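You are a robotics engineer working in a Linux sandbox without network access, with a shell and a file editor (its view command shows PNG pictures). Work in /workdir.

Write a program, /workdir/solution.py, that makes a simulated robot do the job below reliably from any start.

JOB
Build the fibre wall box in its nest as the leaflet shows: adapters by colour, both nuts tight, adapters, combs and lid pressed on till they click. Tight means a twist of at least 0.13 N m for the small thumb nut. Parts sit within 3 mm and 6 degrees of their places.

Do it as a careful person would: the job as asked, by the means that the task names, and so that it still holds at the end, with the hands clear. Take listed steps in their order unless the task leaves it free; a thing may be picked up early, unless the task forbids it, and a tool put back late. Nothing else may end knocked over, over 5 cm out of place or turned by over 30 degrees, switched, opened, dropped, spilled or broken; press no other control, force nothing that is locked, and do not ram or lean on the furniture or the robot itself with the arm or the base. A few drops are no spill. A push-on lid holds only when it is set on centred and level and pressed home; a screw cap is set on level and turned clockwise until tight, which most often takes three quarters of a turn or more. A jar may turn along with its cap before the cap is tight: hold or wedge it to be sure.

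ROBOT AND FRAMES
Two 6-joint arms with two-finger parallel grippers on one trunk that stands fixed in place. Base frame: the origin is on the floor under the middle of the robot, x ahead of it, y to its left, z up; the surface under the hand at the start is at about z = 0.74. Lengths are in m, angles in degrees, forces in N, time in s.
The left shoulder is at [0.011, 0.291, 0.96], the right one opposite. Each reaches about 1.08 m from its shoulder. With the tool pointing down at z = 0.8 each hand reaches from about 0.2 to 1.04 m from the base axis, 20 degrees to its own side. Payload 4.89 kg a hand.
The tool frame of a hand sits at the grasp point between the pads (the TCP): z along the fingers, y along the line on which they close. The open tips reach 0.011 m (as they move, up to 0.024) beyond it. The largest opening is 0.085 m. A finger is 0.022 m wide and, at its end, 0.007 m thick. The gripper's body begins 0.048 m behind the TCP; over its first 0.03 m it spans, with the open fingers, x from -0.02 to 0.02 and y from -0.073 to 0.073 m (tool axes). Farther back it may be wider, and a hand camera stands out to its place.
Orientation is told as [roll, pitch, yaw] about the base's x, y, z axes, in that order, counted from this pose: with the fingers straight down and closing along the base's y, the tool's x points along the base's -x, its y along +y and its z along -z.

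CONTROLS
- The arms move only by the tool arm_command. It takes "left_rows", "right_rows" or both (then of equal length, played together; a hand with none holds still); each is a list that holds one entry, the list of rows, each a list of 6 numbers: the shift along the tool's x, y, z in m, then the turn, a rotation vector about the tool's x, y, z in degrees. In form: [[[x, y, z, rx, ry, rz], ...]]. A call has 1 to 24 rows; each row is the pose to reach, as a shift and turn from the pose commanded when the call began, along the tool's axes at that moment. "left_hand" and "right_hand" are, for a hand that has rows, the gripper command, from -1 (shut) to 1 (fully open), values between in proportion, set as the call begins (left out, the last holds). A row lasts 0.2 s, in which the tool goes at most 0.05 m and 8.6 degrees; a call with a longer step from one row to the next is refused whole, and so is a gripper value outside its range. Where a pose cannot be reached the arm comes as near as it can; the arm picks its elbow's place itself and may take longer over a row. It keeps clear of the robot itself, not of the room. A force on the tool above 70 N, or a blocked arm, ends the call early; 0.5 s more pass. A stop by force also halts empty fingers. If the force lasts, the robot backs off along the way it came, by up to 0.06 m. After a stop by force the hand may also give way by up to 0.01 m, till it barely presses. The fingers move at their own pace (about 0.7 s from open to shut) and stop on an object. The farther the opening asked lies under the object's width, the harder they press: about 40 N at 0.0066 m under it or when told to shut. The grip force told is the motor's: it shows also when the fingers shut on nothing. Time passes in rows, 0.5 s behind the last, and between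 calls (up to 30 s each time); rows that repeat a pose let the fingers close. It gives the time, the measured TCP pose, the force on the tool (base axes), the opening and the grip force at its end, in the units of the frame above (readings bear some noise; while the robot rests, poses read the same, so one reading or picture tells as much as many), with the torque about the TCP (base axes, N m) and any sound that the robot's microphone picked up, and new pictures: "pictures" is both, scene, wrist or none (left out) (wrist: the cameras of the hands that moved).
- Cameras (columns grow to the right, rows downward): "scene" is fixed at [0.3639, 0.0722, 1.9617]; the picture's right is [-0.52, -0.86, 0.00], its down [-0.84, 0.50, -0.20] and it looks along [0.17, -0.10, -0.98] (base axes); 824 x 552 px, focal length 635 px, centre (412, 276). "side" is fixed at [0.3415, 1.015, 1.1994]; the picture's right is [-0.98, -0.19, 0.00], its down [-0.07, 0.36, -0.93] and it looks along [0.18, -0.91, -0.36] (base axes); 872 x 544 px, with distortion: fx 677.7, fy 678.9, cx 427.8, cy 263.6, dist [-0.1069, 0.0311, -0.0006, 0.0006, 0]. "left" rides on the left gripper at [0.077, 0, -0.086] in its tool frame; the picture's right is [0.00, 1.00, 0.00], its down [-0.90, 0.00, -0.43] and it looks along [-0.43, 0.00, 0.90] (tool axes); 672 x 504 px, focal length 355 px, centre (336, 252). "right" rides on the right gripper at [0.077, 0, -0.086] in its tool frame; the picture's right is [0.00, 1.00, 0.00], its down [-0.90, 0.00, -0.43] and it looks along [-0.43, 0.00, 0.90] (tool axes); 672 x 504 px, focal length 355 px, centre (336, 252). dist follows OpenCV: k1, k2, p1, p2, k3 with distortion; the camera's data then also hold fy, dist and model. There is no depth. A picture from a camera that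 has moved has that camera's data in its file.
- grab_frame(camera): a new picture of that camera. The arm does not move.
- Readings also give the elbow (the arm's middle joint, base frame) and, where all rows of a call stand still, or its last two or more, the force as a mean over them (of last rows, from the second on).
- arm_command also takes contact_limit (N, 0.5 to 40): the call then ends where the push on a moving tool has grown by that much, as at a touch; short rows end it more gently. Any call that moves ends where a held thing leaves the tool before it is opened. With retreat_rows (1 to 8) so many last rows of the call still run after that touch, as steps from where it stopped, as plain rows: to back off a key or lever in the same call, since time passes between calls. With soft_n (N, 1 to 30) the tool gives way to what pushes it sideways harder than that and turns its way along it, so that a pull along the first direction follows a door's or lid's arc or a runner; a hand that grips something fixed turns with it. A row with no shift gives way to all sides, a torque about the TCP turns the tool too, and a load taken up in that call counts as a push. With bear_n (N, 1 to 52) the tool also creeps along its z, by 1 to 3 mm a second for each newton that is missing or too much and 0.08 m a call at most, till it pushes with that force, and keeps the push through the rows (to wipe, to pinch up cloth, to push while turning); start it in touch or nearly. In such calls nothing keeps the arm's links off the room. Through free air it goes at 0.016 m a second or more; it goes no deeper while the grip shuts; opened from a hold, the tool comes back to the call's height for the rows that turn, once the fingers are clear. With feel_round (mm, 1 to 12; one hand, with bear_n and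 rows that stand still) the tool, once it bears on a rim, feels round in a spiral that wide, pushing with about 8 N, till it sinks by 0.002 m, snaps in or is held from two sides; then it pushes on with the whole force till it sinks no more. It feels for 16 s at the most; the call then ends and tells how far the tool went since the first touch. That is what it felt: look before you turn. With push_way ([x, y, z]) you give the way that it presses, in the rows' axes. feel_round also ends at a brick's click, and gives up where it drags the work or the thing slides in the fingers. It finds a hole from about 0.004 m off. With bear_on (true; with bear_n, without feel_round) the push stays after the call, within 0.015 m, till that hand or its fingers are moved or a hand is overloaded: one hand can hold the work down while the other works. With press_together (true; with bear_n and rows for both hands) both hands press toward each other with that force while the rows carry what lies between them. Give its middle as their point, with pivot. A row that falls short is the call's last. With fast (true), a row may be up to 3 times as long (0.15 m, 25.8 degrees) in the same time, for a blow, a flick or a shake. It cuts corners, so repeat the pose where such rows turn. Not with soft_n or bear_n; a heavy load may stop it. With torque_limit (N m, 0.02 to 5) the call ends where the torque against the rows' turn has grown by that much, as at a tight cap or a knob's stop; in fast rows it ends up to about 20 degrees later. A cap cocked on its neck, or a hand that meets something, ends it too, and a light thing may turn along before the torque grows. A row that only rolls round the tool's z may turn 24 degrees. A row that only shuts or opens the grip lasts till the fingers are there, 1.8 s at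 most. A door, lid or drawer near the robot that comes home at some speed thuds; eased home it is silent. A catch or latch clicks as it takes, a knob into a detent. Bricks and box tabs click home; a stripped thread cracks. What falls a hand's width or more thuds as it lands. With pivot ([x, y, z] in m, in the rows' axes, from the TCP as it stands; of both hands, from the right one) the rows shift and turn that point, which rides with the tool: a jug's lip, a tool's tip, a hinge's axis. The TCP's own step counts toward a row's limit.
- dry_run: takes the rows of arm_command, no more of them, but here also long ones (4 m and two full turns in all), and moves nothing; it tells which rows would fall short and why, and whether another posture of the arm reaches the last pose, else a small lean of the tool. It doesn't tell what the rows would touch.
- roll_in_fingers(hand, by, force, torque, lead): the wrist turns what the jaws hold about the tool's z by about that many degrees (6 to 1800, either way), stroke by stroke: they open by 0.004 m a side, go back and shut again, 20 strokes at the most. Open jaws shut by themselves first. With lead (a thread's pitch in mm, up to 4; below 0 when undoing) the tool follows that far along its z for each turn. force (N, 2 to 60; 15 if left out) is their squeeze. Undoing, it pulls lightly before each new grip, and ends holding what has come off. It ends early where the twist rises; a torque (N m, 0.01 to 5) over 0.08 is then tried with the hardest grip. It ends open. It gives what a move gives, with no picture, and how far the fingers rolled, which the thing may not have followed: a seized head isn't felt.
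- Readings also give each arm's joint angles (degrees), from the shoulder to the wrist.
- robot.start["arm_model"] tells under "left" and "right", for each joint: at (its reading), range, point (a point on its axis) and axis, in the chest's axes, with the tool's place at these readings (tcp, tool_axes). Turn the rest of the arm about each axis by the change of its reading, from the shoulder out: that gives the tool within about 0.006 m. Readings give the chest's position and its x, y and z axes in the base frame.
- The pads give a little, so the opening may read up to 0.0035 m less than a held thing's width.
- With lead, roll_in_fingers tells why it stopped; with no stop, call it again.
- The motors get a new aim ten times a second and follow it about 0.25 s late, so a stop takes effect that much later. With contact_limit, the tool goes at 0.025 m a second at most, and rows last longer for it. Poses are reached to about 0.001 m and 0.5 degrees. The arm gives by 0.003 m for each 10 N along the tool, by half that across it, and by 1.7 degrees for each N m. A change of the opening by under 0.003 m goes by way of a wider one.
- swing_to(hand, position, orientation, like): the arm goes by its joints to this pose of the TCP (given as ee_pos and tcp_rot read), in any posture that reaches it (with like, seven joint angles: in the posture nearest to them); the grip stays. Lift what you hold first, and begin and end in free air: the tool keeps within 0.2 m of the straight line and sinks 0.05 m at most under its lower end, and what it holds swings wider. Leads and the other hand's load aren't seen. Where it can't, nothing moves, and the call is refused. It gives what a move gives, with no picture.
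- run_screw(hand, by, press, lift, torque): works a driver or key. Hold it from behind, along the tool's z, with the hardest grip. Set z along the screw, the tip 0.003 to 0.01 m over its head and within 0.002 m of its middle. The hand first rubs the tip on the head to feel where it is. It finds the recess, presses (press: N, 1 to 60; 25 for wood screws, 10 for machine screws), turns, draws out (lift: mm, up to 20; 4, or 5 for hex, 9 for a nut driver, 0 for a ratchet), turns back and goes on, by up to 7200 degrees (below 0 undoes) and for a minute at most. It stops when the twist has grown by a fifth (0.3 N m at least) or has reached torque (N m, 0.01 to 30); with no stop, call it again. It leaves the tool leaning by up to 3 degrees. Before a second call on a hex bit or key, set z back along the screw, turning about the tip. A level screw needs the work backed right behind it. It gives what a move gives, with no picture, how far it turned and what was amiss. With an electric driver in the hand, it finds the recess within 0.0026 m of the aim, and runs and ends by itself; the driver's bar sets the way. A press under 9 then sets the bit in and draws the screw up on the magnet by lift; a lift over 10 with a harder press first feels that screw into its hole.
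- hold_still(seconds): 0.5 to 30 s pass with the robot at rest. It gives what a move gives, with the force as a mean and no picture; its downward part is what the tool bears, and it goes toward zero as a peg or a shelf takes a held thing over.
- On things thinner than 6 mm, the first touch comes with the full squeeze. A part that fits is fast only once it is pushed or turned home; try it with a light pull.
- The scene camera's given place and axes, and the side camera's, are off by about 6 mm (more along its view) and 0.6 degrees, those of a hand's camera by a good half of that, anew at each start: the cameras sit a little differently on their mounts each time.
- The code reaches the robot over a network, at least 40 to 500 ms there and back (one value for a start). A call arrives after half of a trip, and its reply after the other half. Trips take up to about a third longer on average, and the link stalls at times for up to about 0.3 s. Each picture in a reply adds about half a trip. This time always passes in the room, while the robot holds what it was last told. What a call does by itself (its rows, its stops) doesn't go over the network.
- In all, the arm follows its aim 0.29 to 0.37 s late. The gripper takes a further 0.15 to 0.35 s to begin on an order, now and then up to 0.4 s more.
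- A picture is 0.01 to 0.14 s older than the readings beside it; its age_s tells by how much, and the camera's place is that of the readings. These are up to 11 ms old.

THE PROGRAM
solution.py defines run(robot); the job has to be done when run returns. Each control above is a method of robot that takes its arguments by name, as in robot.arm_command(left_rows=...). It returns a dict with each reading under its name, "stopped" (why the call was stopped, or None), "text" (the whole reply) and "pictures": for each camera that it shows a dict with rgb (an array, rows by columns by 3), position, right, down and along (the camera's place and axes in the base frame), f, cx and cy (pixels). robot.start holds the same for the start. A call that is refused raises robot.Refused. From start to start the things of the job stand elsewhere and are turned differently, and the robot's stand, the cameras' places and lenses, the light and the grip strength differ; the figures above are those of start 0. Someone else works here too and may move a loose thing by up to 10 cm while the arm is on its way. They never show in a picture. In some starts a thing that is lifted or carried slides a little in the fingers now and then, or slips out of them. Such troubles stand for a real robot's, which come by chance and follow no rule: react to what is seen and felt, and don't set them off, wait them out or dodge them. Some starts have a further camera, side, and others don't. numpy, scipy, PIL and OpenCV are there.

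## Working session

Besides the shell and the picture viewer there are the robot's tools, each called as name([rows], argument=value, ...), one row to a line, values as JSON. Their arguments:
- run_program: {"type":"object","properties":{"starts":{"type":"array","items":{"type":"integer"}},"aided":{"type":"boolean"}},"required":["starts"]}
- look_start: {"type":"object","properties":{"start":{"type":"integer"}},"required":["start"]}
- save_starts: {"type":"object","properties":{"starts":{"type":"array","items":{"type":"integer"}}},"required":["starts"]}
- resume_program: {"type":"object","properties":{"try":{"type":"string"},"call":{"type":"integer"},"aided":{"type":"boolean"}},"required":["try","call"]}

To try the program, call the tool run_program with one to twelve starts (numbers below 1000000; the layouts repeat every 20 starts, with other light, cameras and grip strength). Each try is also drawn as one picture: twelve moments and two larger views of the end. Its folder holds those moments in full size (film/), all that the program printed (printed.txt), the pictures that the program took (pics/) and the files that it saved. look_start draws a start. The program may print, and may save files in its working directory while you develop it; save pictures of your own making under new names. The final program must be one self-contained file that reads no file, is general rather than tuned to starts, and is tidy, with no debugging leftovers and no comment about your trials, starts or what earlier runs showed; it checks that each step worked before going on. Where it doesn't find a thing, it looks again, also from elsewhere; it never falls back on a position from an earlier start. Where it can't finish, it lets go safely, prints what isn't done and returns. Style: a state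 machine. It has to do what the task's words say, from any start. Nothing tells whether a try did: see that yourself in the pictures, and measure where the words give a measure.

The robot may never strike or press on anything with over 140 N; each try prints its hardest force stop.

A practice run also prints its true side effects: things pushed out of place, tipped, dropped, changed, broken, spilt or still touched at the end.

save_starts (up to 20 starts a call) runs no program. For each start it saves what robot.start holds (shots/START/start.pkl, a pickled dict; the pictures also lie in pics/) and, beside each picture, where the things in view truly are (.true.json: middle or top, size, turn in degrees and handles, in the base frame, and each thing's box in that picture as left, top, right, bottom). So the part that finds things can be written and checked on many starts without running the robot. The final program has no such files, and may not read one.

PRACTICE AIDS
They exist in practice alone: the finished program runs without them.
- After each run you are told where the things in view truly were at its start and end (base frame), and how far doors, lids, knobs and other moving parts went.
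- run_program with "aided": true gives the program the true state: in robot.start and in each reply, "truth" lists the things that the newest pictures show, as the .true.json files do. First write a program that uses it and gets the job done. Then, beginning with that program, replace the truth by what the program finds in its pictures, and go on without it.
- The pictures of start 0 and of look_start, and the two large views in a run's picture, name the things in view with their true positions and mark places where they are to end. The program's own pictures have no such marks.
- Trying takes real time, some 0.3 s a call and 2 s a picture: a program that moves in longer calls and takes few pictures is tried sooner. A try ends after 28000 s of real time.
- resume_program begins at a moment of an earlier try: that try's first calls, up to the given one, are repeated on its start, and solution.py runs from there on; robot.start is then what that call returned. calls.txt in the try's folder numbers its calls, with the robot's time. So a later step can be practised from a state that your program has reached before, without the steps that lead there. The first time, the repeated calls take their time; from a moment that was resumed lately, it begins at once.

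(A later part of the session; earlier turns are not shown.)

```bash
cd /workdir; cat mk.sh; ls; ls src ex v; wc -l src/*.py solution.py
```

```text
#!/bin/bash
# usage: mk.sh [dev files]   (appended after the program)
cd /workdir && cat src/a_geom.py src/b_model.py src/c_vision.py src/c2_find.py src/d_arm.py src/e_plan.py src/c3_stray.py src/f_job.py "$@" > solution.py && python3 -c "import solution"
an.py
ba0.py
boxP.pkl
boxP2.pkl
colstat.py
crops.py
dev.py
dev.txt
ev.sh
ex
fit2.py
fit3.py
fitmodel.py
lib.py
mk.sh
ortho.py
pics
reach.py
runs
sh.py
shots
show.sh
solution.py
src
start0
sub.py
t1.py
t10.py
t11.py
t12.py
t13.py
t14.py
t15.py
t16.py
t17.py
t18.py
t19.py
t2.py
t20.py
t21.py
t22.py
t23.py
t24.py
t25.py
t26.py
t27.py
t28.py
t29.py
t3.py
t30.py
t31.py
t32.py
t33.py
t34.py
t35.py
t36.py
t4.py
t5.py
t6.py
t7.py
t8.py
t9.py
tri.py
v
ex:
base.py
cover.py
drop.py
drop2.py
drops.py
e1.py
e2.py
e3.py
e4.py
e5.py
e6.py
mix.py
r1.py
r2.py
rbase.py

src:
a_geom.py
b_model.py
c2_find.py
c3_stray.py
c_vision.py
d_arm.py
e_plan.py
f_job.py
z_dev.py

v:
a.png
b.png
fp_splitter.png
g0.txt
g1.txt
h.txt
h0.txt
h1.txt
hunts.pkl
l27.png
l29.png
l38.png
m0.png
m1.png
m2.png
m3.png
mc0.txt
mc1.txt
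mc2.txt
mc3.txt
o1.txt
o2.txt
scenes.pkl
shade.pkl
sol_012.py
sol_013.py
sol_017.py
src_014
src_015
src_016b
src_017
src_t16
   313 src/a_geom.py
   158 src/b_model.py
   186 src/c2_find.py
   154 src/c3_stray.py
   134 src/c_vision.py
   187 src/d_arm.py
   326 src/e_plan.py
   407 src/f_job.py
    66 src/z_dev.py
  1865 solution.py
  3796 total
```

```bash
cd /workdir; cat src/a_geom.py src/b_model.py
```

```text
from dataclasses import dataclass
from enum import Enum, auto
from functools import cache
from heapq import merge
from itertools import product
from operator import itemgetter

import cv2
import numpy as np
from scipy import ndimage
from scipy.spatial.transform import Rotation


# ---------------------------------------------------------------- geometry

def turn(degrees):
    """Rotation matrix of a rotation vector given in degrees."""
    return Rotation.from_rotvec(np.asarray(degrees, float), degrees=True).as_matrix()


def wrap(angle, period=360.0):
    return (angle + period / 2) % period - period / 2


def grown(mask, radius):
    disc = cv2.getStructuringElement(cv2.MORPH_ELLIPSE, (2 * radius + 1,) * 2)
    return cv2.dilate(mask.astype(np.uint8), disc) > 0


class Pose:
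    """A rigid placement: position in mm and a rotation matrix."""

    def __init__(self, p=(0, 0, 0), r=None):
        self.p = np.array(p, float)
        self.r = np.eye(3) if r is None else np.array(r, float)

    @staticmethod
    def flat(x, y, z, yaw=0.0):
        return Pose((x, y, z), turn((0, 0, yaw)))

    def __matmul__(self, other):
        return Pose(self.p + self.r @ other.p, self.r @ other.r)

    def __call__(self, points):
        return np.asarray(points, float) @ self.r.T + self.p

    def inv(self):
        return Pose(-self.r.T @ self.p, self.r.T)

    def shifted(self, dx=0.0, dy=0.0, dz=0.0):
        return Pose(self.p + (dx, dy, dz), self.r)

    def nudged(self, step):
        """Shifted by step[:3] and turned about its own origin by step[3:], in parent axes."""
        return Pose(self.p + step[:3], turn(step[3:]) @ self.r)

    def angle_to(self, other):
        return float(np.degrees(Rotation.from_matrix(self.r.T @ other.r).magnitude()))

    @property
    def yaw(self):
        """Heading of the y axis, counted from the parent's y axis."""
        return float(np.degrees(np.arctan2(-self.r[0, 1], self.r[1, 1])))

    @property
    def tilt(self):
        return float(np.degrees(np.arccos(min(1.0, abs(self.r[2, 2])))))


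def block(x, y, size_x, size_y, z0, z1):
    return (x - size_x / 2, y - size_y / 2, z0, x + size_x / 2, y + size_y / 2, z1)


def frame(x, y, size_x, size_y, wall, z0, z1):
    """Four walls with the given outer size."""
    return ([block(x + s * (size_x - wall) / 2, y, wall, size_y, z0, z1) for s in (-1, 1)]
            + [block(x, y + s * (size_y - wall) / 2, size_x, wall, z0, z1) for s in (-1, 1)])


class Shape:
    """A solid of axis-parallel blocks and upright cylinders (x, y, radius, z0, z1).

    Rings (x, y, radius, z) and lines (start, end) are further edges on its surface.
    """

    def __init__(self, blocks=(), cylinders=(), rings=(), lines=(), spacing=1.5):
        self.blocks = np.array(blocks, float).reshape(-1, 6)
        self.cylinders = np.array(cylinders, float).reshape(-1, 5)
        self.spacing = spacing
        points, tangents = [np.zeros((0, 3))], [np.zeros((0, 3))]

        def add_line(start, end):
            length = np.linalg.norm(end - start)
            count = int(length / max(spacing, np.sqrt(length * spacing / 25)))
            if count:
                share = (np.arange(count) + 0.75) / (count + 0.5)
                points.append(start + share[:, None] * (end - start))
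                tangents.append(np.tile((end - start) / length, (count, 1)))

        def add_ring(x, y, radius, z):
            a = np.linspace(0, 2 * np.pi, max(16, int(2 * np.pi * radius / spacing)), endpoint=False)
            points.append(np.stack([x + radius * np.cos(a), y + radius * np.sin(a), 0 * a + z], 1))
            tangents.append(np.stack([-np.sin(a), np.cos(a), 0 * a], 1))

        for b in self.blocks:
            for axis in range(3):
                for pick in ((0, 0), (0, 3), (3, 0), (3, 3)):
                    start = b[:3].copy()
                    for other, side in zip(((axis + 1) % 3, (axis + 2) % 3), pick):
                        start[other] = b[other + side]
                    end = start.copy()
                    end[axis] = b[axis + 3]
                    add_line(start, end)
        for x, y, radius, z0, z1 in self.cylinders:
            add_ring(x, y, radius, z0)
            add_ring(x, y, radius, z1)
        p, t = np.vstack(points), np.vstack(tangents)
        u = np.cross(t, np.where(abs(t[:, 2:]) > 0.5, [1.0, 0, 0], [0, 0, 1.0]))
        v = np.cross(t, u)
        filled = sum(self.contains(p + 0.1 * (a * u + b * v)).astype(int)
                     for a in (-1, 1) for b in (-1, 1))
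        points, tangents = [p[filled == 1]], [t[filled == 1]]
        for ring in rings:
            add_ring(*ring)
        for start, end in lines:
            add_line(np.array(start, float), np.array(end, float))
        self.points, self.tangents = np.vstack(points), np.vstack(tangents)
        self.hulls = self.convex_pieces()
        corners = np.vstack(self.hulls)
        self.low, self.high = corners.min(0), corners.max(0)

    def convex_pieces(self):
        """Corner points of each convex piece."""
        pieces = [np.array([[b[i], b[j], b[k]] for i in (0, 3) for j in (1, 4) for k in (2, 5)])
                  for b in self.blocks]
        a = np.linspace(0, 2 * np.pi, 24, endpoint=False)
        for x, y, radius, z0, z1 in self.cylinders:
            pieces.append(np.vstack([np.stack([x + radius * np.cos(a), y + radius * np.sin(a),
                                               0 * a + z], 1) for z in (z0, z1)]))
        return pieces

    def contains(self, p):
        q, c = p[:, None], self.cylinders
        in_block = ((q > self.blocks[:, :3]) & (q < self.blocks[:, 3:])).all(2).any(1)
        in_cylinder = ((np.hypot(q[..., 0] - c[:, 0], q[..., 1] - c[:, 1]) < c[:, 2])
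                       & (q[..., 2] > c[:, 3]) & (q[..., 2] < c[:, 4])).any(1)
        return in_block | in_cylinder

    def hides(self, p, eye, grow=-0.05):
        """Which of the points p lie behind this solid, seen from eye."""
        d = p - eye
        d[abs(d) < 1e-9] = 1e-9
        t0, t1 = [(corners - eye).T[..., None] / d.T[:, None]
                  for corners in (self.blocks[:, :3] - grow, self.blocks[:, 3:] + grow)]
        enter, leave = np.minimum(t0, t1).max(0), np.maximum(t0, t1).min(0)
        hidden = ((enter < leave) & (enter < 1) & (leave > 0)).any(0)
        for x, y, radius, z0, z1 in self.cylinders:
            e = eye[:2] - (x, y)
            a, b = (d[:, :2] ** 2).sum(1), d[:, :2] @ e
            root = np.sqrt(np.maximum(b * b - a * (e @ e - (radius + grow) ** 2), 0))
            t0, t1 = (z0 - grow - eye[2]) / d[:, 2], (z1 + grow - eye[2]) / d[:, 2]
            enter = np.maximum((-b - root) / a, np.minimum(t0, t1))
            leave = np.minimum((-b + root) / a, np.maximum(t0, t1))
            hidden |= (enter < leave) & (enter < 1) & (leave > 0)
        return hidden

    def edges(self, eye):
        """Points and directions of the edges that can be seen from eye."""
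        points, tangents = [self.points], [self.tangents]
        for x, y, radius, z0, z1 in self.cylinders:
            z = np.arange(z0 + 1, z1 - 0.9, self.spacing)
            away = eye[:2] - (x, y)
            spread = np.arccos(min(1.0, radius / max(np.hypot(*away), 1e-6)))
            for a in np.arctan2(away[1], away[0]) + np.array([-spread, spread]):
                points.append(np.stack([0 * z + x + radius * np.cos(a),
                                        0 * z + y + radius * np.sin(a), z], 1))
                tangents.append(np.tile([0.0, 0, 1], (len(z), 1)))
        p, t = np.vstack(points), np.vstack(tangents)
        seen = ~self.hides(p, eye)
        return p[seen], t[seen]


# ---------------------------------------------------------------- the hand and its pictures

DOWN = np.diag([-1.0, 1.0, -1.0])
OPENINGS = (0.0, 9.0, 17.0, 29.4, 42.3, 55.2, 68.6, 85.2)
GRIP_COMMANDS = (-1.0, -0.8, -0.6, -0.3, 0.0, 0.3, 0.6, 1.0)
TIP_REACH = (24.0, 24.2, 24.2, 23.6, 22.0, 19.9, 16.7, 10.8)
WIDE_OPEN = OPENINGS[-1]
FINGER_WIDTH = 22.0


def tip_reach(opening):
    """How far the finger tips stand beyond the TCP at this opening."""
    return float(np.interp(opening, OPENINGS, TIP_REACH))


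def hand_shape(opening):
    """What of the gripper stands in its own camera's view, in the tool frame."""
    tip, half = tip_reach(opening), opening / 2
    blocks = [block(0, 0, 36, 76, -80, -49)]
    for s in (-1, 1):
        blocks += [block(0, s * (half + 3.75), 22, 7.5, tip - 38, tip),
                   block(0, s * (half + 7), 15, 12, tip - 42, tip - 12),
                   block(0, s * (half + 6), 22, 17, tip - 55, tip - 38)]
        for share in np.linspace(0, 1, 5):
            blocks += [block(0, s * np.interp(share, (0, 1), (half + 17, 44 + 0.4 * half)), 25, 14,
                             -70, np.interp(share, (0, 1), (tip - 39, -38))),
                       block(0, s * np.interp(share, (0, 1), (half + 6, 13)), 36, 13,
                             -70, np.interp(share, (0, 1), (tip - 48, -55)))]
    return Shape(blocks, spacing=1000)


class View:
    """A picture with its camera. A hand's picture also knows the tool and its mount error."""

    def __init__(self, picture, mount_error=None, opening=0.0, tool=None):
        self.rgb = np.ascontiguousarray(picture["rgb"])
        self.image = cv2.GaussianBlur(self.rgb.astype(np.float32), (0, 0), 0.6)
        axes = np.stack([picture["right"], picture["down"], picture["along"]], 1)
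        self.told = Pose(np.asarray(picture["position"]) * 1000, Rotation.from_matrix(axes).as_matrix())
        self.focal = np.array([picture["f"], picture.get("fy", picture["f"])], float)
        self.centre = np.array([picture["cx"], picture["cy"]], float) - 0.5
        self.dist = np.array(picture["dist"], float) if "dist" in picture else None
        self.mount_error = mount_error
        self.opening = opening
        self.hand = None if mount_error is None else hand_shape(opening)
        self.tool = tool

    @property
    def camera(self):
        return self.told if self.mount_error is None else self.told @ Pose().nudged(self.mount_error)

    def project(self, points):
        c = self.camera.inv()(points)
        xy = c[..., :2] / np.maximum(c[..., 2:], 1.0)
        if self.dist is not None:
            r2 = np.minimum((xy ** 2).sum(-1, keepdims=True), 1.5)
            xy = xy * (1 + self.dist[0] * r2 + self.dist[1] * r2 ** 2)
        return xy * self.focal + self.centre

    def on_plane(self, pixels, z):
        """The points at height z that these pixels show."""
        xy = seen = (np.asarray(pixels, float) - self.centre) / self.focal
        if self.dist is not None:
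            for _ in range(5):
                r2 = (xy ** 2).sum(-1, keepdims=True)
                xy = seen / (1 + self.dist[0] * r2 + self.dist[1] * r2 ** 2)
        camera = self.camera
        ray = np.concatenate([xy, np.ones_like(xy[..., :1])], -1) @ camera.r.T
        return camera.p + ray * ((z - camera.p[2]) / np.minimum(ray[..., 2:], -1e-3))

    def shows(self, points, margin=4):
        """Which points are inside the picture and not behind the hand."""
        uv = self.project(points)
        size = np.array(self.rgb.shape[1::-1])
        inside = ((uv > margin) & (uv < size - 1 - margin)).all(1)
        if self.hand is not None:
            to_tool = self.tool.inv()
            inside &= ~self.hand.hides(to_tool(points), to_tool(self.camera.p), grow=0.9)
        return inside

    def cover(self, shape, pose):
        """Mask of the pixels that the shape covers."""
        mask = np.zeros(self.rgb.shape[:2], np.uint8)
        for hull in shape.hulls:
            corners = np.clip(self.project(pose(hull)), -20000, 20000)
            cv2.fillConvexPoly(mask, cv2.convexHull(np.int32(np.round(corners * 8))), 1, shift=3)
        return mask > 0

    def clear(self):
        """Mask of the pixels that the hand leaves free."""
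        return ~grown(self.cover(self.hand, self.tool), 4)

    def colours(self, pixels):
        uv = np.asarray(pixels, np.float32)
        flat = uv.reshape(len(uv), -1, 2)
        found = cv2.remap(self.image, flat[..., 0], flat[..., 1], cv2.INTER_LINEAR,
                          borderMode=cv2.BORDER_REPLICATE)
        return found.reshape(uv.shape[:-1] + (3,))

    def outline(self, shape, pose, others=()):
        """The shape's edges in sight: points in its own frame, pixels and pixel normals."""
        eye = self.camera.p
        p, t = shape.edges(pose.inv()(eye))
        world = pose(p)
        keep = self.shows(world)
        for other, place in others:
            back = place.inv()
            keep &= ~other.hides(back(world), back(eye), grow=0.3)
        uv = self.project(world)
        along = self.project(pose(p + t)) - uv
        length = np.linalg.norm(along, axis=1)
        keep &= length > 0.35 * self.focal[0] / np.linalg.norm(world - eye, axis=1)
        along = along[keep] / length[keep, None]
        return p[keep], uv[keep], along[:, ::-1] * (1, -1)

    def find_edges(self, uv, normals, reach):
        """Offset to the nearest strong edge along each normal, and that edge's contrast."""
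        steps = np.arange(-reach - 1, reach + 1.01, 0.5)
        across = normals[:, ::-1] * (1, -1)
        pixels = uv[:, None] + steps[:, None] * normals[:, None]
        profile = sum(self.colours(pixels + s * across[:, None]) for s in (-1, 0, 1)) / 3
        slope = np.linalg.norm(profile[:, 2:] - profile[:, :-2], axis=2)
        before, here, after = slope[:, :-2], slope[:, 1:-1], slope[:, 2:]
        at = steps[2:-2]
        merit = np.where((here >= before) & (here > after), np.sqrt(here), 0)
        merit = merit * np.exp(-0.8 * (at / reach) ** 2)
        rows, best = np.arange(len(uv)), merit.argmax(1)
        a, b, c = before[rows, best], here[rows, best], after[rows, best]
        offset = at[best] + 0.25 * np.clip((a - c) / np.minimum(a - 2 * b + c, -1e-6), -1, 1)
        level = profile[rows, best + 2].mean(1)
        return offset, np.where(merit[rows, best] > 0, b / (level + 40), 0)


# ---------------------------------------------------------------- the box and its parts

NOMINAL_BENCH_Z = 740.0
THREAD_PITCH = 0.8
CORNERS = [(sx, sy) for sx in (-1, 1) for sy in (-1, 1)]
NEST_MARKS = np.array([(85.9 * sx, 110.9 * sy, 14.0) for sx, sy in CORNERS])


def box_shape():
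    """The nest with the empty box: origin on the bench, slots towards -x, studs towards +y."""
    blocks = [block(0, 0, 205.7, 255.7, 0, 5.6), block(0, 0, 169.9, 219.8, 5.6, 10),
              block(83.45, 0, 3, 210, 10, 23.3), block(-50, -48, 15.8, 96, 10, 15.8)]
    blocks += [block(0, s * 108.4, 160, 3, 10, 23.3) for s in (-1, 1)]
    blocks += [block(-83.45, (a + b) / 2, 3, b - a, 10, 23.3)
               for a, b in ((-105, 34), (50, 68), (84, 105))]
    for sx, sy in CORNERS:
        blocks += [block(sx * 91.1, sy * 108.05, 11.5, 27.5, 5.6, 15.6),
                   block(sx * 83.1, sy * 116.05, 27.5, 11.5, 5.6, 15.6)]
    cylinders = []
    for y in (-72, 72):
        cylinders += [(36, y, 5, 10, 24.7), (36, y, 3, 10, 45)]
    for y in (30, 88):
        cylinders += [(-50, y, 5.9, 10, 16), (-50, y, 2.5, 10, 33.6)]
    return Shape(blocks, cylinders)


BOX = box_shape()
NEST_CORNERS = Shape(BOX.blocks[-8:])
BOX_FITTINGS = Shape([block(sx * 77, sy * 101.5, 10, 10, 10, 33) for sx, sy in CORNERS]
                     + [block(-50, -24 * i, 11, 10, 16, 25) for i in range(5)]
                     + frame(36, 0, 24.6, 84.6, 1.5, 10, 13.3),
                     [(36, y, 3, 45, 50) for y in (-72, 72)])


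@dataclass(frozen=True, eq=False)
class Kind:
    """A sort of part. Its origin is under its middle, and it is gripped along its own y axis.

    A sided part has a top that looks unlike its bottom.
    """
    name: str
    shape: Shape
    paint: str
    tip_height: float
    round: bool = False
    knob: float = 0.0
    flange: bool = False
    sided: bool = False

    @property
    def size(self):
        return self.shape.high - self.shape.low

    @property
    def middle(self):
        return (self.shape.high + self.shape.low) / 2

    @property
    def viewing_height(self):
        """From how far above its grip the hand's camera has it well in view."""
        return max(50.0, 0.5 * self.size.max())

    @property
    def free_axes(self):
        """The shifts and turns in which it can be seen to move on a level surface."""
        return np.eye(6)[[0, 1] if self.round else [0, 1, 5]]

    @property
    def tipping_angles(self):
        """By how much it may have tipped over after a fall."""
        return [0] if self.size[0] > 100 else [0, 90] + [180] * self.sided

    def turned_over(self, pose):
        return pose @ Pose((0, 0, self.size[2]), turn((180, 0, 0)))

    def likeliest(self, pose, top):
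        """Of the poses that look alike, the one whose top faces most that way; if round, with y level."""
        if not self.sided and pose.r[:, 2] @ top < 0:
            pose = self.turned_over(pose)
        spin = np.degrees(np.arctan2(pose.r[2, 1], pose.r[2, 0])) if self.round else 0
        return pose @ Pose.flat(0, 0, 0, spin)

    def may_cover(self, area, cut_off):
        """Whether a patch of this area can hold such a part. Small parts must be in full view."""
        own = self.size[0] * self.size[1]
        return (0.35 * own < area < 6 * own and not cut_off) if own < 1000 else 0.55 * own < area < 4 * own


ADAPTER_WIDTH = 12.4
ADAPTER_SHAPE = Shape([block(0, 0, ADAPTER_WIDTH, 27.4, 0, 9.3), block(0, 0, 21.9, 2.9, 0, 9.3)], spacing=0.8)
GROMMET = Kind("grommet", Shape([block(0, s * 4.4, 22, 4.15, 0, 14) for s in (-1, 1)]
                                + [block(0, 0, 15, 10, 0, 14)], spacing=0.8), "grey", 3.0)
BLUE_ADAPTER = Kind("blue adapter", ADAPTER_SHAPE, "blue", 1.5, flange=True)
GREEN_ADAPTER = Kind("green adapter", ADAPTER_SHAPE, "green", 1.5, flange=True)
BAR = Kind("clamp bar", Shape([block(0, 0, 73.8, 15.6, 0, 7.9)],
                              rings=[(s * 29, 0, 3.3, 7.9) for s in (-1, 1)]), "grey", 1.5)
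NUT = Kind("thumb nut", Shape(cylinders=[(0, 0, 8.7, 2.7, 11), (0, 0, 7, 0, 12)],
                              rings=[(0, 0, 3.2, z) for z in (0, 12)], spacing=0.8),
           "yellow", 3.5, round=True, sided=True)
LABEL = [(25.2 * sx, 6.65 * sy, 13) for sx, sy in ((1, 1), (1, -1), (-1, -1), (-1, 1))]
SPLITTER = Kind("splitter", Shape([block(0, 0, 79.6, 19.7, 0, 13)], lines=zip(LABEL, np.roll(LABEL, 1, 0))),
                "grey", 5.0, sided=True)
SPOOL = Kind("spool", Shape(cylinders=[(0, 0, 21.95, 0, 1.8), (0, 0, 21.95, 12, 13.7),
                                       (0, 0, 18, 0, 13.7)], rings=[(0, 0, 5.4, 13.7)]),
             "yellow", 1.2, round=True)
CASSETTE = Kind("cassette", Shape([block(0, 0, 170.2, 56, 0, 2.6)] + frame(0, 0, 170.2, 56, 1.9, 0, 8.7),
                                  rings=[(s * 72, 0, 3.5, 2.6) for s in (-1, 1)]), "grey", 1.5, sided=True)
COMB = Kind("comb", Shape([block(0, 0, 29.8, 23.7, 0, 6.8)]
                          + [block(4.66 * i, 0, 1.85, 23.7, 0, 10.8) for i in range(-3, 4)],
                          spacing=1.2), "orange", 3.5, sided=True)
COVER = Kind("cassette cover", Shape([block(0, 0, 170.2, 55.8, 0, 8.6)],
                                     rings=[(s * 72, 0, 3.5, 8.6) for s in (-1, 1)]), "grey", 1.5)
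LID = Kind("lid", Shape([block(0, 0, 169.7, 220, 0, 30.1)], [(0, 0, 13.9, 30, 47)]), "grey", 32.0,
           knob=27.8, sided=True)
KINDS = (GROMMET, BLUE_ADAPTER, GREEN_ADAPTER, BAR, NUT, SPLITTER, SPOOL, CASSETTE, COMB, COVER, LID)


@dataclass(eq=False)
class Part:
    """A loose part. One that is astray does not lie upright on the bench."""
    kind: Kind
    pose: Pose
    seen_from: float = 0.0
    astray: bool = False

    def covers(self, other):
        """Whether the other part's middle lies on this one's ground."""
        return bool((abs(self.pose.inv()(other.pose.p)[:2]) < self.kind.size[:2] / 2 + 2).all())


@dataclass(frozen=True)
class Step:
    """One part of the leaflet and its seat in the box.

    Its guides begin at entry above the seat, and from standoff on it must be pressed or screwed.
    """
    name: str
    kind: Kind
    seat: Pose
    entry: float
    standoff: float = 0.0
    click_force: float = 0.0


STEPS = (
    [Step(f"grommet {i + 1}", GROMMET, Pose.flat(-83.5, y, 10, 90), 14) for i, y in enumerate((42, 76))]
    + [Step(f"{kind.name} {i % 2 + 1}", kind, Pose.flat(-50, -12 - 24 * i, 16, 90), 10, 1.5, 24)
       for i, kind in enumerate((BLUE_ADAPTER, BLUE_ADAPTER, GREEN_ADAPTER, GREEN_ADAPTER))]
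    + [Step("clamp bar", BAR, Pose.flat(-50, 59, 16, 90), 19)]
    + [Step(f"thumb nut {i + 1}", NUT, Pose.flat(-50, y, 24, 0), 11, 5) for i, y in enumerate((30, 88))]
    + [Step("splitter", SPLITTER, Pose.flat(36, 0, 10.2, 90), 7)]
    + [Step(f"spool {i + 1}", SPOOL, Pose.flat(36, y, 10, 90), 40) for i, y in enumerate((72, -72))]
    + [Step("cassette", CASSETTE, Pose.flat(36, 0, 25.2, 90), 25)]
    + [Step(f"comb {i + 1}", COMB, Pose.flat(36, y, 28.2, 0), 6, 1.0, 24) for i, y in enumerate((28, -28))]
    + [Step("cassette cover", COVER, Pose.flat(36, 0, 34.1, 90), 16),
       Step("lid", LID, Pose.flat(0, 0, 23.8, 0), 28, 2.0, 50)])
```

```bash
cd /workdir; cat src/c_vision.py src/c2_find.py
```

```text
# ---------------------------------------------------------------- seeing

FLAT_AXES = np.eye(6)[[0, 1, 5]]
MOUNT_SPREAD = np.array([4, 4, 6, 0.5, 0.5, 0.5])


def pixel_jacobian(view, pose, points, axes, with_mount):
    """Pixel motion of the points for each free axis of the pose and of the camera's mount."""
    h = 0.02
    world = pose(points)
    base = view.project(world)
    columns = [view.project(pose.nudged(h * axis)(points)) - base for axis in axes]
    for i in range(6 if with_mount else 0):
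        view.mount_error[i] += h
        columns.append(view.project(world) - base)
        view.mount_error[i] -= h
    return np.stack(columns, -1) / h


def robust_step(jacobian, misses, weights, scale, stiffness, pull):
    """Least squares that gives little weight to misses much larger than scale."""
    step = np.zeros(jacobian.shape[1])
    for _ in range(5):
        w = weights / (1 + ((misses - jacobian @ step) / scale) ** 2)
        step = np.linalg.solve(jacobian.T @ (jacobian * w[:, None]) + np.diag(stiffness),
                               jacobian.T @ (w * misses) + stiffness * pull)
    return step


def fit_edges(views, shape, pose, axes, reaches, others=(), with_mount=False):
    """Moves the pose along the axes until the shape's edges lie on the pictures' edges.

    Returns the pose and the share of the edge points that have a picture's edge under them.
    """
    support = 0.0
    for reach in reaches:
        jacobian, misses, contrast = [], [], []
        for view in views:
            points, uv, normals = view.outline(shape, pose, others)
            if len(points) >= 8:
                found = view.find_edges(uv, normals, reach)
                motion = pixel_jacobian(view, pose, points, axes, with_mount)
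                jacobian.append(np.einsum("nck,nc->nk", motion, normals))
                misses.append(found[0])
                contrast.append(found[1])
        if not jacobian:
            return pose, 0.0
        jacobian, misses, contrast = map(np.concatenate, (jacobian, misses, contrast))
        count = jacobian.shape[1]
        step = robust_step(jacobian, misses, np.clip((contrast - 0.025) / 0.1, 0, 1),
                           max(reach / 3, 0.6), np.full(count, 0.2), np.zeros(count))
        pose = pose.nudged(step[:len(axes)] @ axes)
        if with_mount:
            views[0].mount_error += step[len(axes):]
        support = float(np.mean((contrast > 0.05) & (abs(misses - jacobian @ step) < 1.0)))
    return pose, support


def grain(view):
    """Strength and direction of the edge at each pixel, whichever of its sides is the brighter."""
    log = np.log(view.image + 20)
    gx, gy = [cv2.Sobel(log, cv2.CV_32F, dx, 1 - dx) / 8 for dx in (1, 0)]
    field = np.stack([(gx * gx - gy * gy).sum(2), 2 * (gx * gy).sum(2)], -1)
    return field / (np.linalg.norm(field, axis=2, keepdims=True) + 0.004)


def has_slid(before, after, shape, held):
    """Whether a part in the fingers shows elsewhere in the second picture than in the first."""
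    mask = grown(before.cover(shape, before.tool @ held), 2) & before.clear()
    pattern, later = grain(before)[mask], grain(after)
    likeness, shift = max((np.sum(pattern * np.roll(later, rows, 0)[mask]), rows) for rows in range(-24, 25))
    return abs(shift) > 1 or likeness < 0.25 * np.sum(pattern ** 2)


def orange_spots(view, z):
    """Middle pixel and bench position of each orange patch of a nest corner's size."""
    red, green, blue = np.moveaxis(view.image + 4, 2, 0)
    mask = ((red > 1.3 * green) & (red > 1.7 * blue) & (red > 40)).astype(np.uint8)
    mask = cv2.morphologyEx(mask, cv2.MORPH_CLOSE, np.ones((3, 3)))
    _, _, stats, middles = cv2.connectedComponentsWithStats(mask)
    spots = []
    for area, middle in zip(stats[1:, 4], middles[1:]):
        here, right, below = view.on_plane(middle + np.array([(0, 0), (1, 0), (0, 1)]), z)
        if 150 < area * np.linalg.norm(np.cross(right - here, below - here)) < 1400:
            spots.append((middle, here))
    return spots


def find_nest(views):
    """Rough pose of the nest from its orange corners, or None. Its slots may be on either side."""
    z = NOMINAL_BENCH_Z
    spots = np.array([at for view in views for _, at in orange_spots(view, z + 14)]).reshape(-1, 3)
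    best, best_cost = None, 42.0
    for a in spots:
        for b in spots:
            d = b - a
            if abs(np.hypot(d[0], d[1]) - 2 * np.hypot(*NEST_MARKS[0, :2])) > 20:
                continue
            for mark in NEST_MARKS[2:]:
                yaw = np.degrees(np.arctan2(d[1], d[0]) - np.arctan2(mark[1], mark[0]))
                pose = Pose.flat(*(a + b)[:2] / 2, z, wrap(yaw, 180))
                gaps = np.linalg.norm(pose(NEST_MARKS)[:, None] - spots, axis=2).min(1)
                cost = np.minimum(gaps, 25).sum()
                if cost < best_cost:
                    best, best_cost = pose, cost
    return best


def calibrate(views, box):
    """Fits one hand camera's mount error together with the box's pose. Returns pose, support."""
    mount_error = views[0].mount_error
    spots = [orange_spots(view, box.p[2] + 14) for view in views]
    margin = np.array([(dx, dy, 0) for dx in (-15, 15) for dy in (-15, 15)])
    for _ in range(4):
        jacobian, misses = [np.zeros((0, 9))], [np.zeros(0)]
        for view, seen in zip(views, spots):
            for mark in NEST_MARKS:
                near = [uv for uv, at in seen if np.linalg.norm(at - box(mark)) < 25]
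                if len(near) == 1 and view.shows(box(mark + margin)).all():
                    jacobian.append(pixel_jacobian(view, box, mark[None], FLAT_AXES, True)[0])
                    misses.append(near[0] - view.project(box(mark)))
        misses = np.concatenate(misses)
        step = robust_step(np.vstack(jacobian), misses, np.ones(len(misses)), 8.0,
                           np.r_[[0.01] * 3, 6 / MOUNT_SPREAD ** 2], np.r_[[0] * 3, -mount_error])
        box = box.nudged(step[:3] @ FLAT_AXES)
        mount_error += step[3:]
    ways = [fit_edges(views, BOX, way, FLAT_AXES, (3,), [(BOX_FITTINGS, way)])[1]
            for way in (box, box @ Pose.flat(0, 0, 0, 180))]
    box = box @ Pose.flat(0, 0, 0, 180 * int(np.argmax(ways)))
    box, _ = fit_edges(views, BOX, box, FLAT_AXES, (7, 5, 4, 3), [(BOX_FITTINGS, box)], True)
    return fit_edges(views, BOX, box, np.eye(6)[[0, 1, 2, 5]], (3, 2, 2, 1.5, 1.5, 1.5),
                     [(BOX_FITTINGS, box)], True)


# ---------------------------------------------------------------- finding the parts

def tones(view):
    """Log brightness, log blue over red and log blue over green of every pixel."""
    log = np.log(view.image + 6)
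    return np.stack([log.mean(2), log[..., 2] - log[..., 0], log[..., 2] - log[..., 1]], -1)


def bench_tone(views):
    """The bench's blue as this camera renders it."""
    pixels = np.vstack([tones(view)[view.clear()][::7] for view in views])
    tone = np.median(pixels[(pixels[:, 1] > 0.38) & (pixels[:, 2] > 0.12)], 0)
    return np.median(pixels[(abs(pixels[:, 1:] - tone[1:]) < (0.15, 0.08)).all(1)], 0)


def paints(relative):
    """Masks of the colours that occur, from tones relative to the bench's."""
    light, over_red, over_green = np.moveaxis(relative, -1, 0)
    redness = over_green - over_red
    warm = (over_red < -0.8) | ((over_green < -0.45) & (redness > 0.2))
    green = (over_green < -0.3) & (redness < -0.1)
    blue = (over_green > 0.13) & (over_red > 0.05)
    grey = ~warm & ~green & ((over_red + 1.5 * over_green < -0.4) | (light < -0.9))
    return {"bench": ~(warm | green | blue | grey), "blue": blue, "green": green, "grey": grey,
            "yellow": warm & (redness < 0.66), "orange": warm & (redness > 0.6)}


class Chart:
    """A picture laid out on a level plane, one cell to the mm, rows along x."""

    def __init__(self, view, tone, z):
        self.view, self.z, self.eye = view, z, view.camera.p
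        radius = 1.6 * (self.eye[2] - z)
        ground = view.on_plane(np.argwhere(view.clear()[::8, ::8])[:, ::-1] * 8, z)[:, :2]
        ground = ground[np.linalg.norm(ground - self.eye[:2], axis=1) < radius]
        self.corner = np.floor(ground.min(0)) - 10
        x, y = np.indices(np.int32(np.ptp(ground, axis=0) + 20)) + self.corner[:, None, None]
        uv = view.project(np.stack([x, y, 0 * x + z], -1)).astype(np.float32)
        relative = cv2.remap(tones(view) - np.float32(tone), uv, None, cv2.INTER_LINEAR)
        self.seen = cv2.remap(np.uint8(view.clear()), uv, None, cv2.INTER_NEAREST) > 0
        self.seen &= np.hypot(x - self.eye[0], y - self.eye[1]) < radius
        self.light = relative[..., 0]
        self.paints = paints(relative)
        self.taken = np.zeros_like(self.seen)

    def shadow(self, shape, pose, corner=None, size=None, cell=1):
        """The cells that the shape covers, on the whole chart or on a patch of it."""
        corner = self.corner if corner is None else corner
        mask = np.zeros(size or self.seen.shape, np.uint8)
        for hull in shape.hulls:
            ray = pose(hull) - self.eye
            flat = self.eye + ray * (self.z - self.eye[2]) / np.minimum(ray[:, 2:], -10)
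            cells = (flat[:, 1::-1] - corner[::-1]) / cell
            cv2.fillConvexPoly(mask, cv2.convexHull(np.int32(np.round(cells * 8))), 1, shift=3)
        return mask > 0

    def take(self, shape, pose):
        self.taken |= grown(self.shadow(shape, pose), 2)

    def lacks(self, part):
        """Whether bare bench shows where this part's top should be."""
        shape, raised = part.kind.shape, part.pose.shifted(dz=0.6 * part.kind.size[2])
        place = ~grown(~(self.shadow(shape, part.pose) & self.shadow(shape, raised)), 3)
        bare = np.sum(place & self.seen & self.paints["bench"])
        return bare > min(max(0.3 * place.sum(), 10), 900)

    def match(self, kind, cells):
        """The best place for this kind around some cells of its paint: score and pose."""
        cell = int(np.clip(kind.size[1] / 25, 1, 4))
        half = int((0.6 * np.hypot(*kind.size[:2]) + 1.3 * kind.size[2] + 8) / cell)
        margin = half * cell
        low, high = cells.min(0) - margin, cells.max(0) + margin + 1
        middle = self.corner + np.round(cells.mean(0))
        rows, columns = np.ix_(*[np.arange(a, b, cell) for a, b in zip(low, high)])
        inside_chart = (rows >= 0) & (rows < len(self.seen)) & (columns >= 0) & (columns < len(self.seen.T))
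        window = (rows % len(self.seen), columns % len(self.seen.T))
        known = np.float32(inside_chart & self.seen[window] & ~self.taken[window])
        painted, bare = [known * (2 * np.float32(self.paints[paint][window]) - 1)
                         for paint in (kind.paint, "bench")]
        bare += 0.7 * (inside_chart & self.taken[window])

        def best_at(yaw):
            body = self.shadow(kind.shape, Pose.flat(*middle, self.z, yaw), middle - margin,
                               (2 * half + 1,) * 2, cell)
            core, ring = ~grown(~body, 1), grown(body, 4) & ~grown(body, 2 if cell == 1 else 1)
            score = sum(cv2.matchTemplate(signed, np.float32(weights), cv2.TM_CCORR) for signed, weights in
                        ((painted, 0.35 * core / core.sum() + 0.15 * body / body.sum()),
                         (bare, 0.5 * ring / ring.sum())))
            at = np.array(np.unravel_index(score.argmax(), score.shape))
            return float(score.max()), Pose.flat(*(self.corner + low + margin + at * cell), self.z, yaw)

        if kind.round:
            return best_at(0)
        best = max(map(best_at, range(0, 180, 15)), key=itemgetter(0))
        for step in (7, 3.5, 1.5) if best[0] > 0.35 else ():
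            best = max(best, best_at(best[1].yaw - step), best_at(best[1].yaw + step), key=itemgetter(0))
        return best

    def shade_fits(self, kind, pose):
        """Tells the grey parts of like size apart by their brightness."""
        shadow = self.shadow(kind.shape, pose)
        light = self.light[shadow & self.seen]
        if kind in (CASSETTE, COVER):
            beside = grown(shadow, 12) & ~grown(shadow, 3) & self.seen & self.paints["bench"]
            return (np.percentile(light, 40) > 0.24 + np.median(self.light[beside])) == (kind is CASSETTE)
        if kind in (SPLITTER, BAR):
            label, ends = [np.median(self.view.colours(self.view.project(pose(
                [(s * x, y, kind.size[2]) for s in (-1, 1) for x in places for y in (-4, 0, 4)]))))
                for places in ((4, 10, 16, 21), (33, 35))]
            return (label > 1.5 * ends and np.percentile(light, 25) < 0) == (kind is SPLITTER)
        return kind is not GROMMET or np.median(light) < -0.1

    def find_parts(self):
        """The parts that lie on the chart's plane outside the taken cells."""
        parts = []
        by_the_edge = grown(~self.seen, 4)
        for paint in ("grey", "yellow", "orange", "blue", "green"):
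            mask = self.paints[paint] & self.seen & ~self.taken
            _, labels, stats, _ = cv2.connectedComponentsWithStats(np.uint8(~grown(~grown(mask, 1), 2)))
            for label in 1 + np.argsort(-stats[1:, 4]):
                left, top, width, height, _ = stats[label]
                cells = np.argwhere(labels[top:top + height, left:left + width] == label) + (top, left)
                cut_off = by_the_edge[tuple(cells.T)].any()
                while True:
                    cells = cells[~self.taken[tuple(cells.T)]]
                    found = [(*self.match(kind, cells), kind) for kind in KINDS
                             if kind.paint == paint and kind.may_cover(len(cells), cut_off)]
                    found = [f for f in found if f[0] > 0.68 and self.shade_fits(f[2], f[1])]
                    if not found:
                        break
                    _, pose, kind = max(found, key=itemgetter(0))
                    parts.append(Part(kind, pose, np.linalg.norm(pose.p - self.eye)))
                    self.take(kind.shape, pose)
        return parts


class Leaflet:
    """The leaflet's tent: origin in the middle of its front foot, leaning back along x."""

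    def __init__(self, pose, width):
        self.pose, self.half_width = pose, width / 2 + 6
        self.hulls = [np.array([(x, s * self.half_width, z) for s in (-1, 1)
                                for x, z in ((-2, 0), (148, 262), (300, 0))])]

    def heights(self, x, y):
        local = self.pose.inv()(np.stack([x, y, 0 * x], -1))
        return np.where(abs(local[..., 1]) < self.half_width, np.clip(1.8 * (local[..., 0] + 3), 0, 270), 0)


class Bench:
    """The bench top as the survey shows it, with the wall on its right and the leaflet on it."""

    CORNER, CELL, CELLS = np.array([150.0, -800.0]), 4, (300, 400)

    def __init__(self, charts, nest):
        x, y = np.indices(self.CELLS) * self.CELL + self.CORNER[:, None, None]
        blue = np.zeros(self.CELLS, bool)
        for chart in charts:
            blue |= ndimage.map_coordinates(chart.paints["bench"] & chart.seen,
                                            [x - chart.corner[0], y - chart.corner[1]], order=0)
        labels, _ = ndimage.label(ndimage.binary_opening(blue))
        top = labels == 1 + np.bincount(labels.ravel())[1:].argmax()
        self.top = ndimage.binary_fill_holes(top)
        beside = top.any(1) & (abs(x[:, 0] - nest.p[0]) < 200)
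        self.wall_y = float(np.median(np.where(top, y, np.inf).min(1)[beside]))
        self.leaflet = self.find_leaflet(y[0], np.where(top, x, 0).max(0), nest)

    def find_leaflet(self, y, end_x, nest):
        """Its foot is the straight line on which the blue ends behind the nest."""
        behind = (end_x > nest.p[0] + 100) & (end_x < nest.p[0] + 330) & (abs(y - nest.p[1]) < 400)
        lines = [(np.sum(behind & (abs(end_x + y * slope - level) < 3)), slope, level)
                 for slope in np.arange(-0.25, 0.25, 0.01) for level in nest.p[0] + np.arange(100, 330, 2)]
        count, slope, level = max(lines)
        if count < 30:
            return None
        foot = level - y * slope
        runs, _ = ndimage.label(~self.holds(np.stack([foot + 12, y], 1)))
        span = y[runs == np.bincount(runs[behind & (abs(end_x - foot) < 3)]).argmax()]
        return Leaflet(Pose.flat(level - span.mean() * slope, span.mean(), nest.p[2],
                                 np.degrees(np.arctan(slope))), np.ptp(span) + self.CELL)

    def holds(self, points):
        """Which of these points are over the bench top."""
        return ndimage.map_coordinates(self.top, ((points[:, :2] - self.CORNER) / self.CELL).T, order=0)
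```

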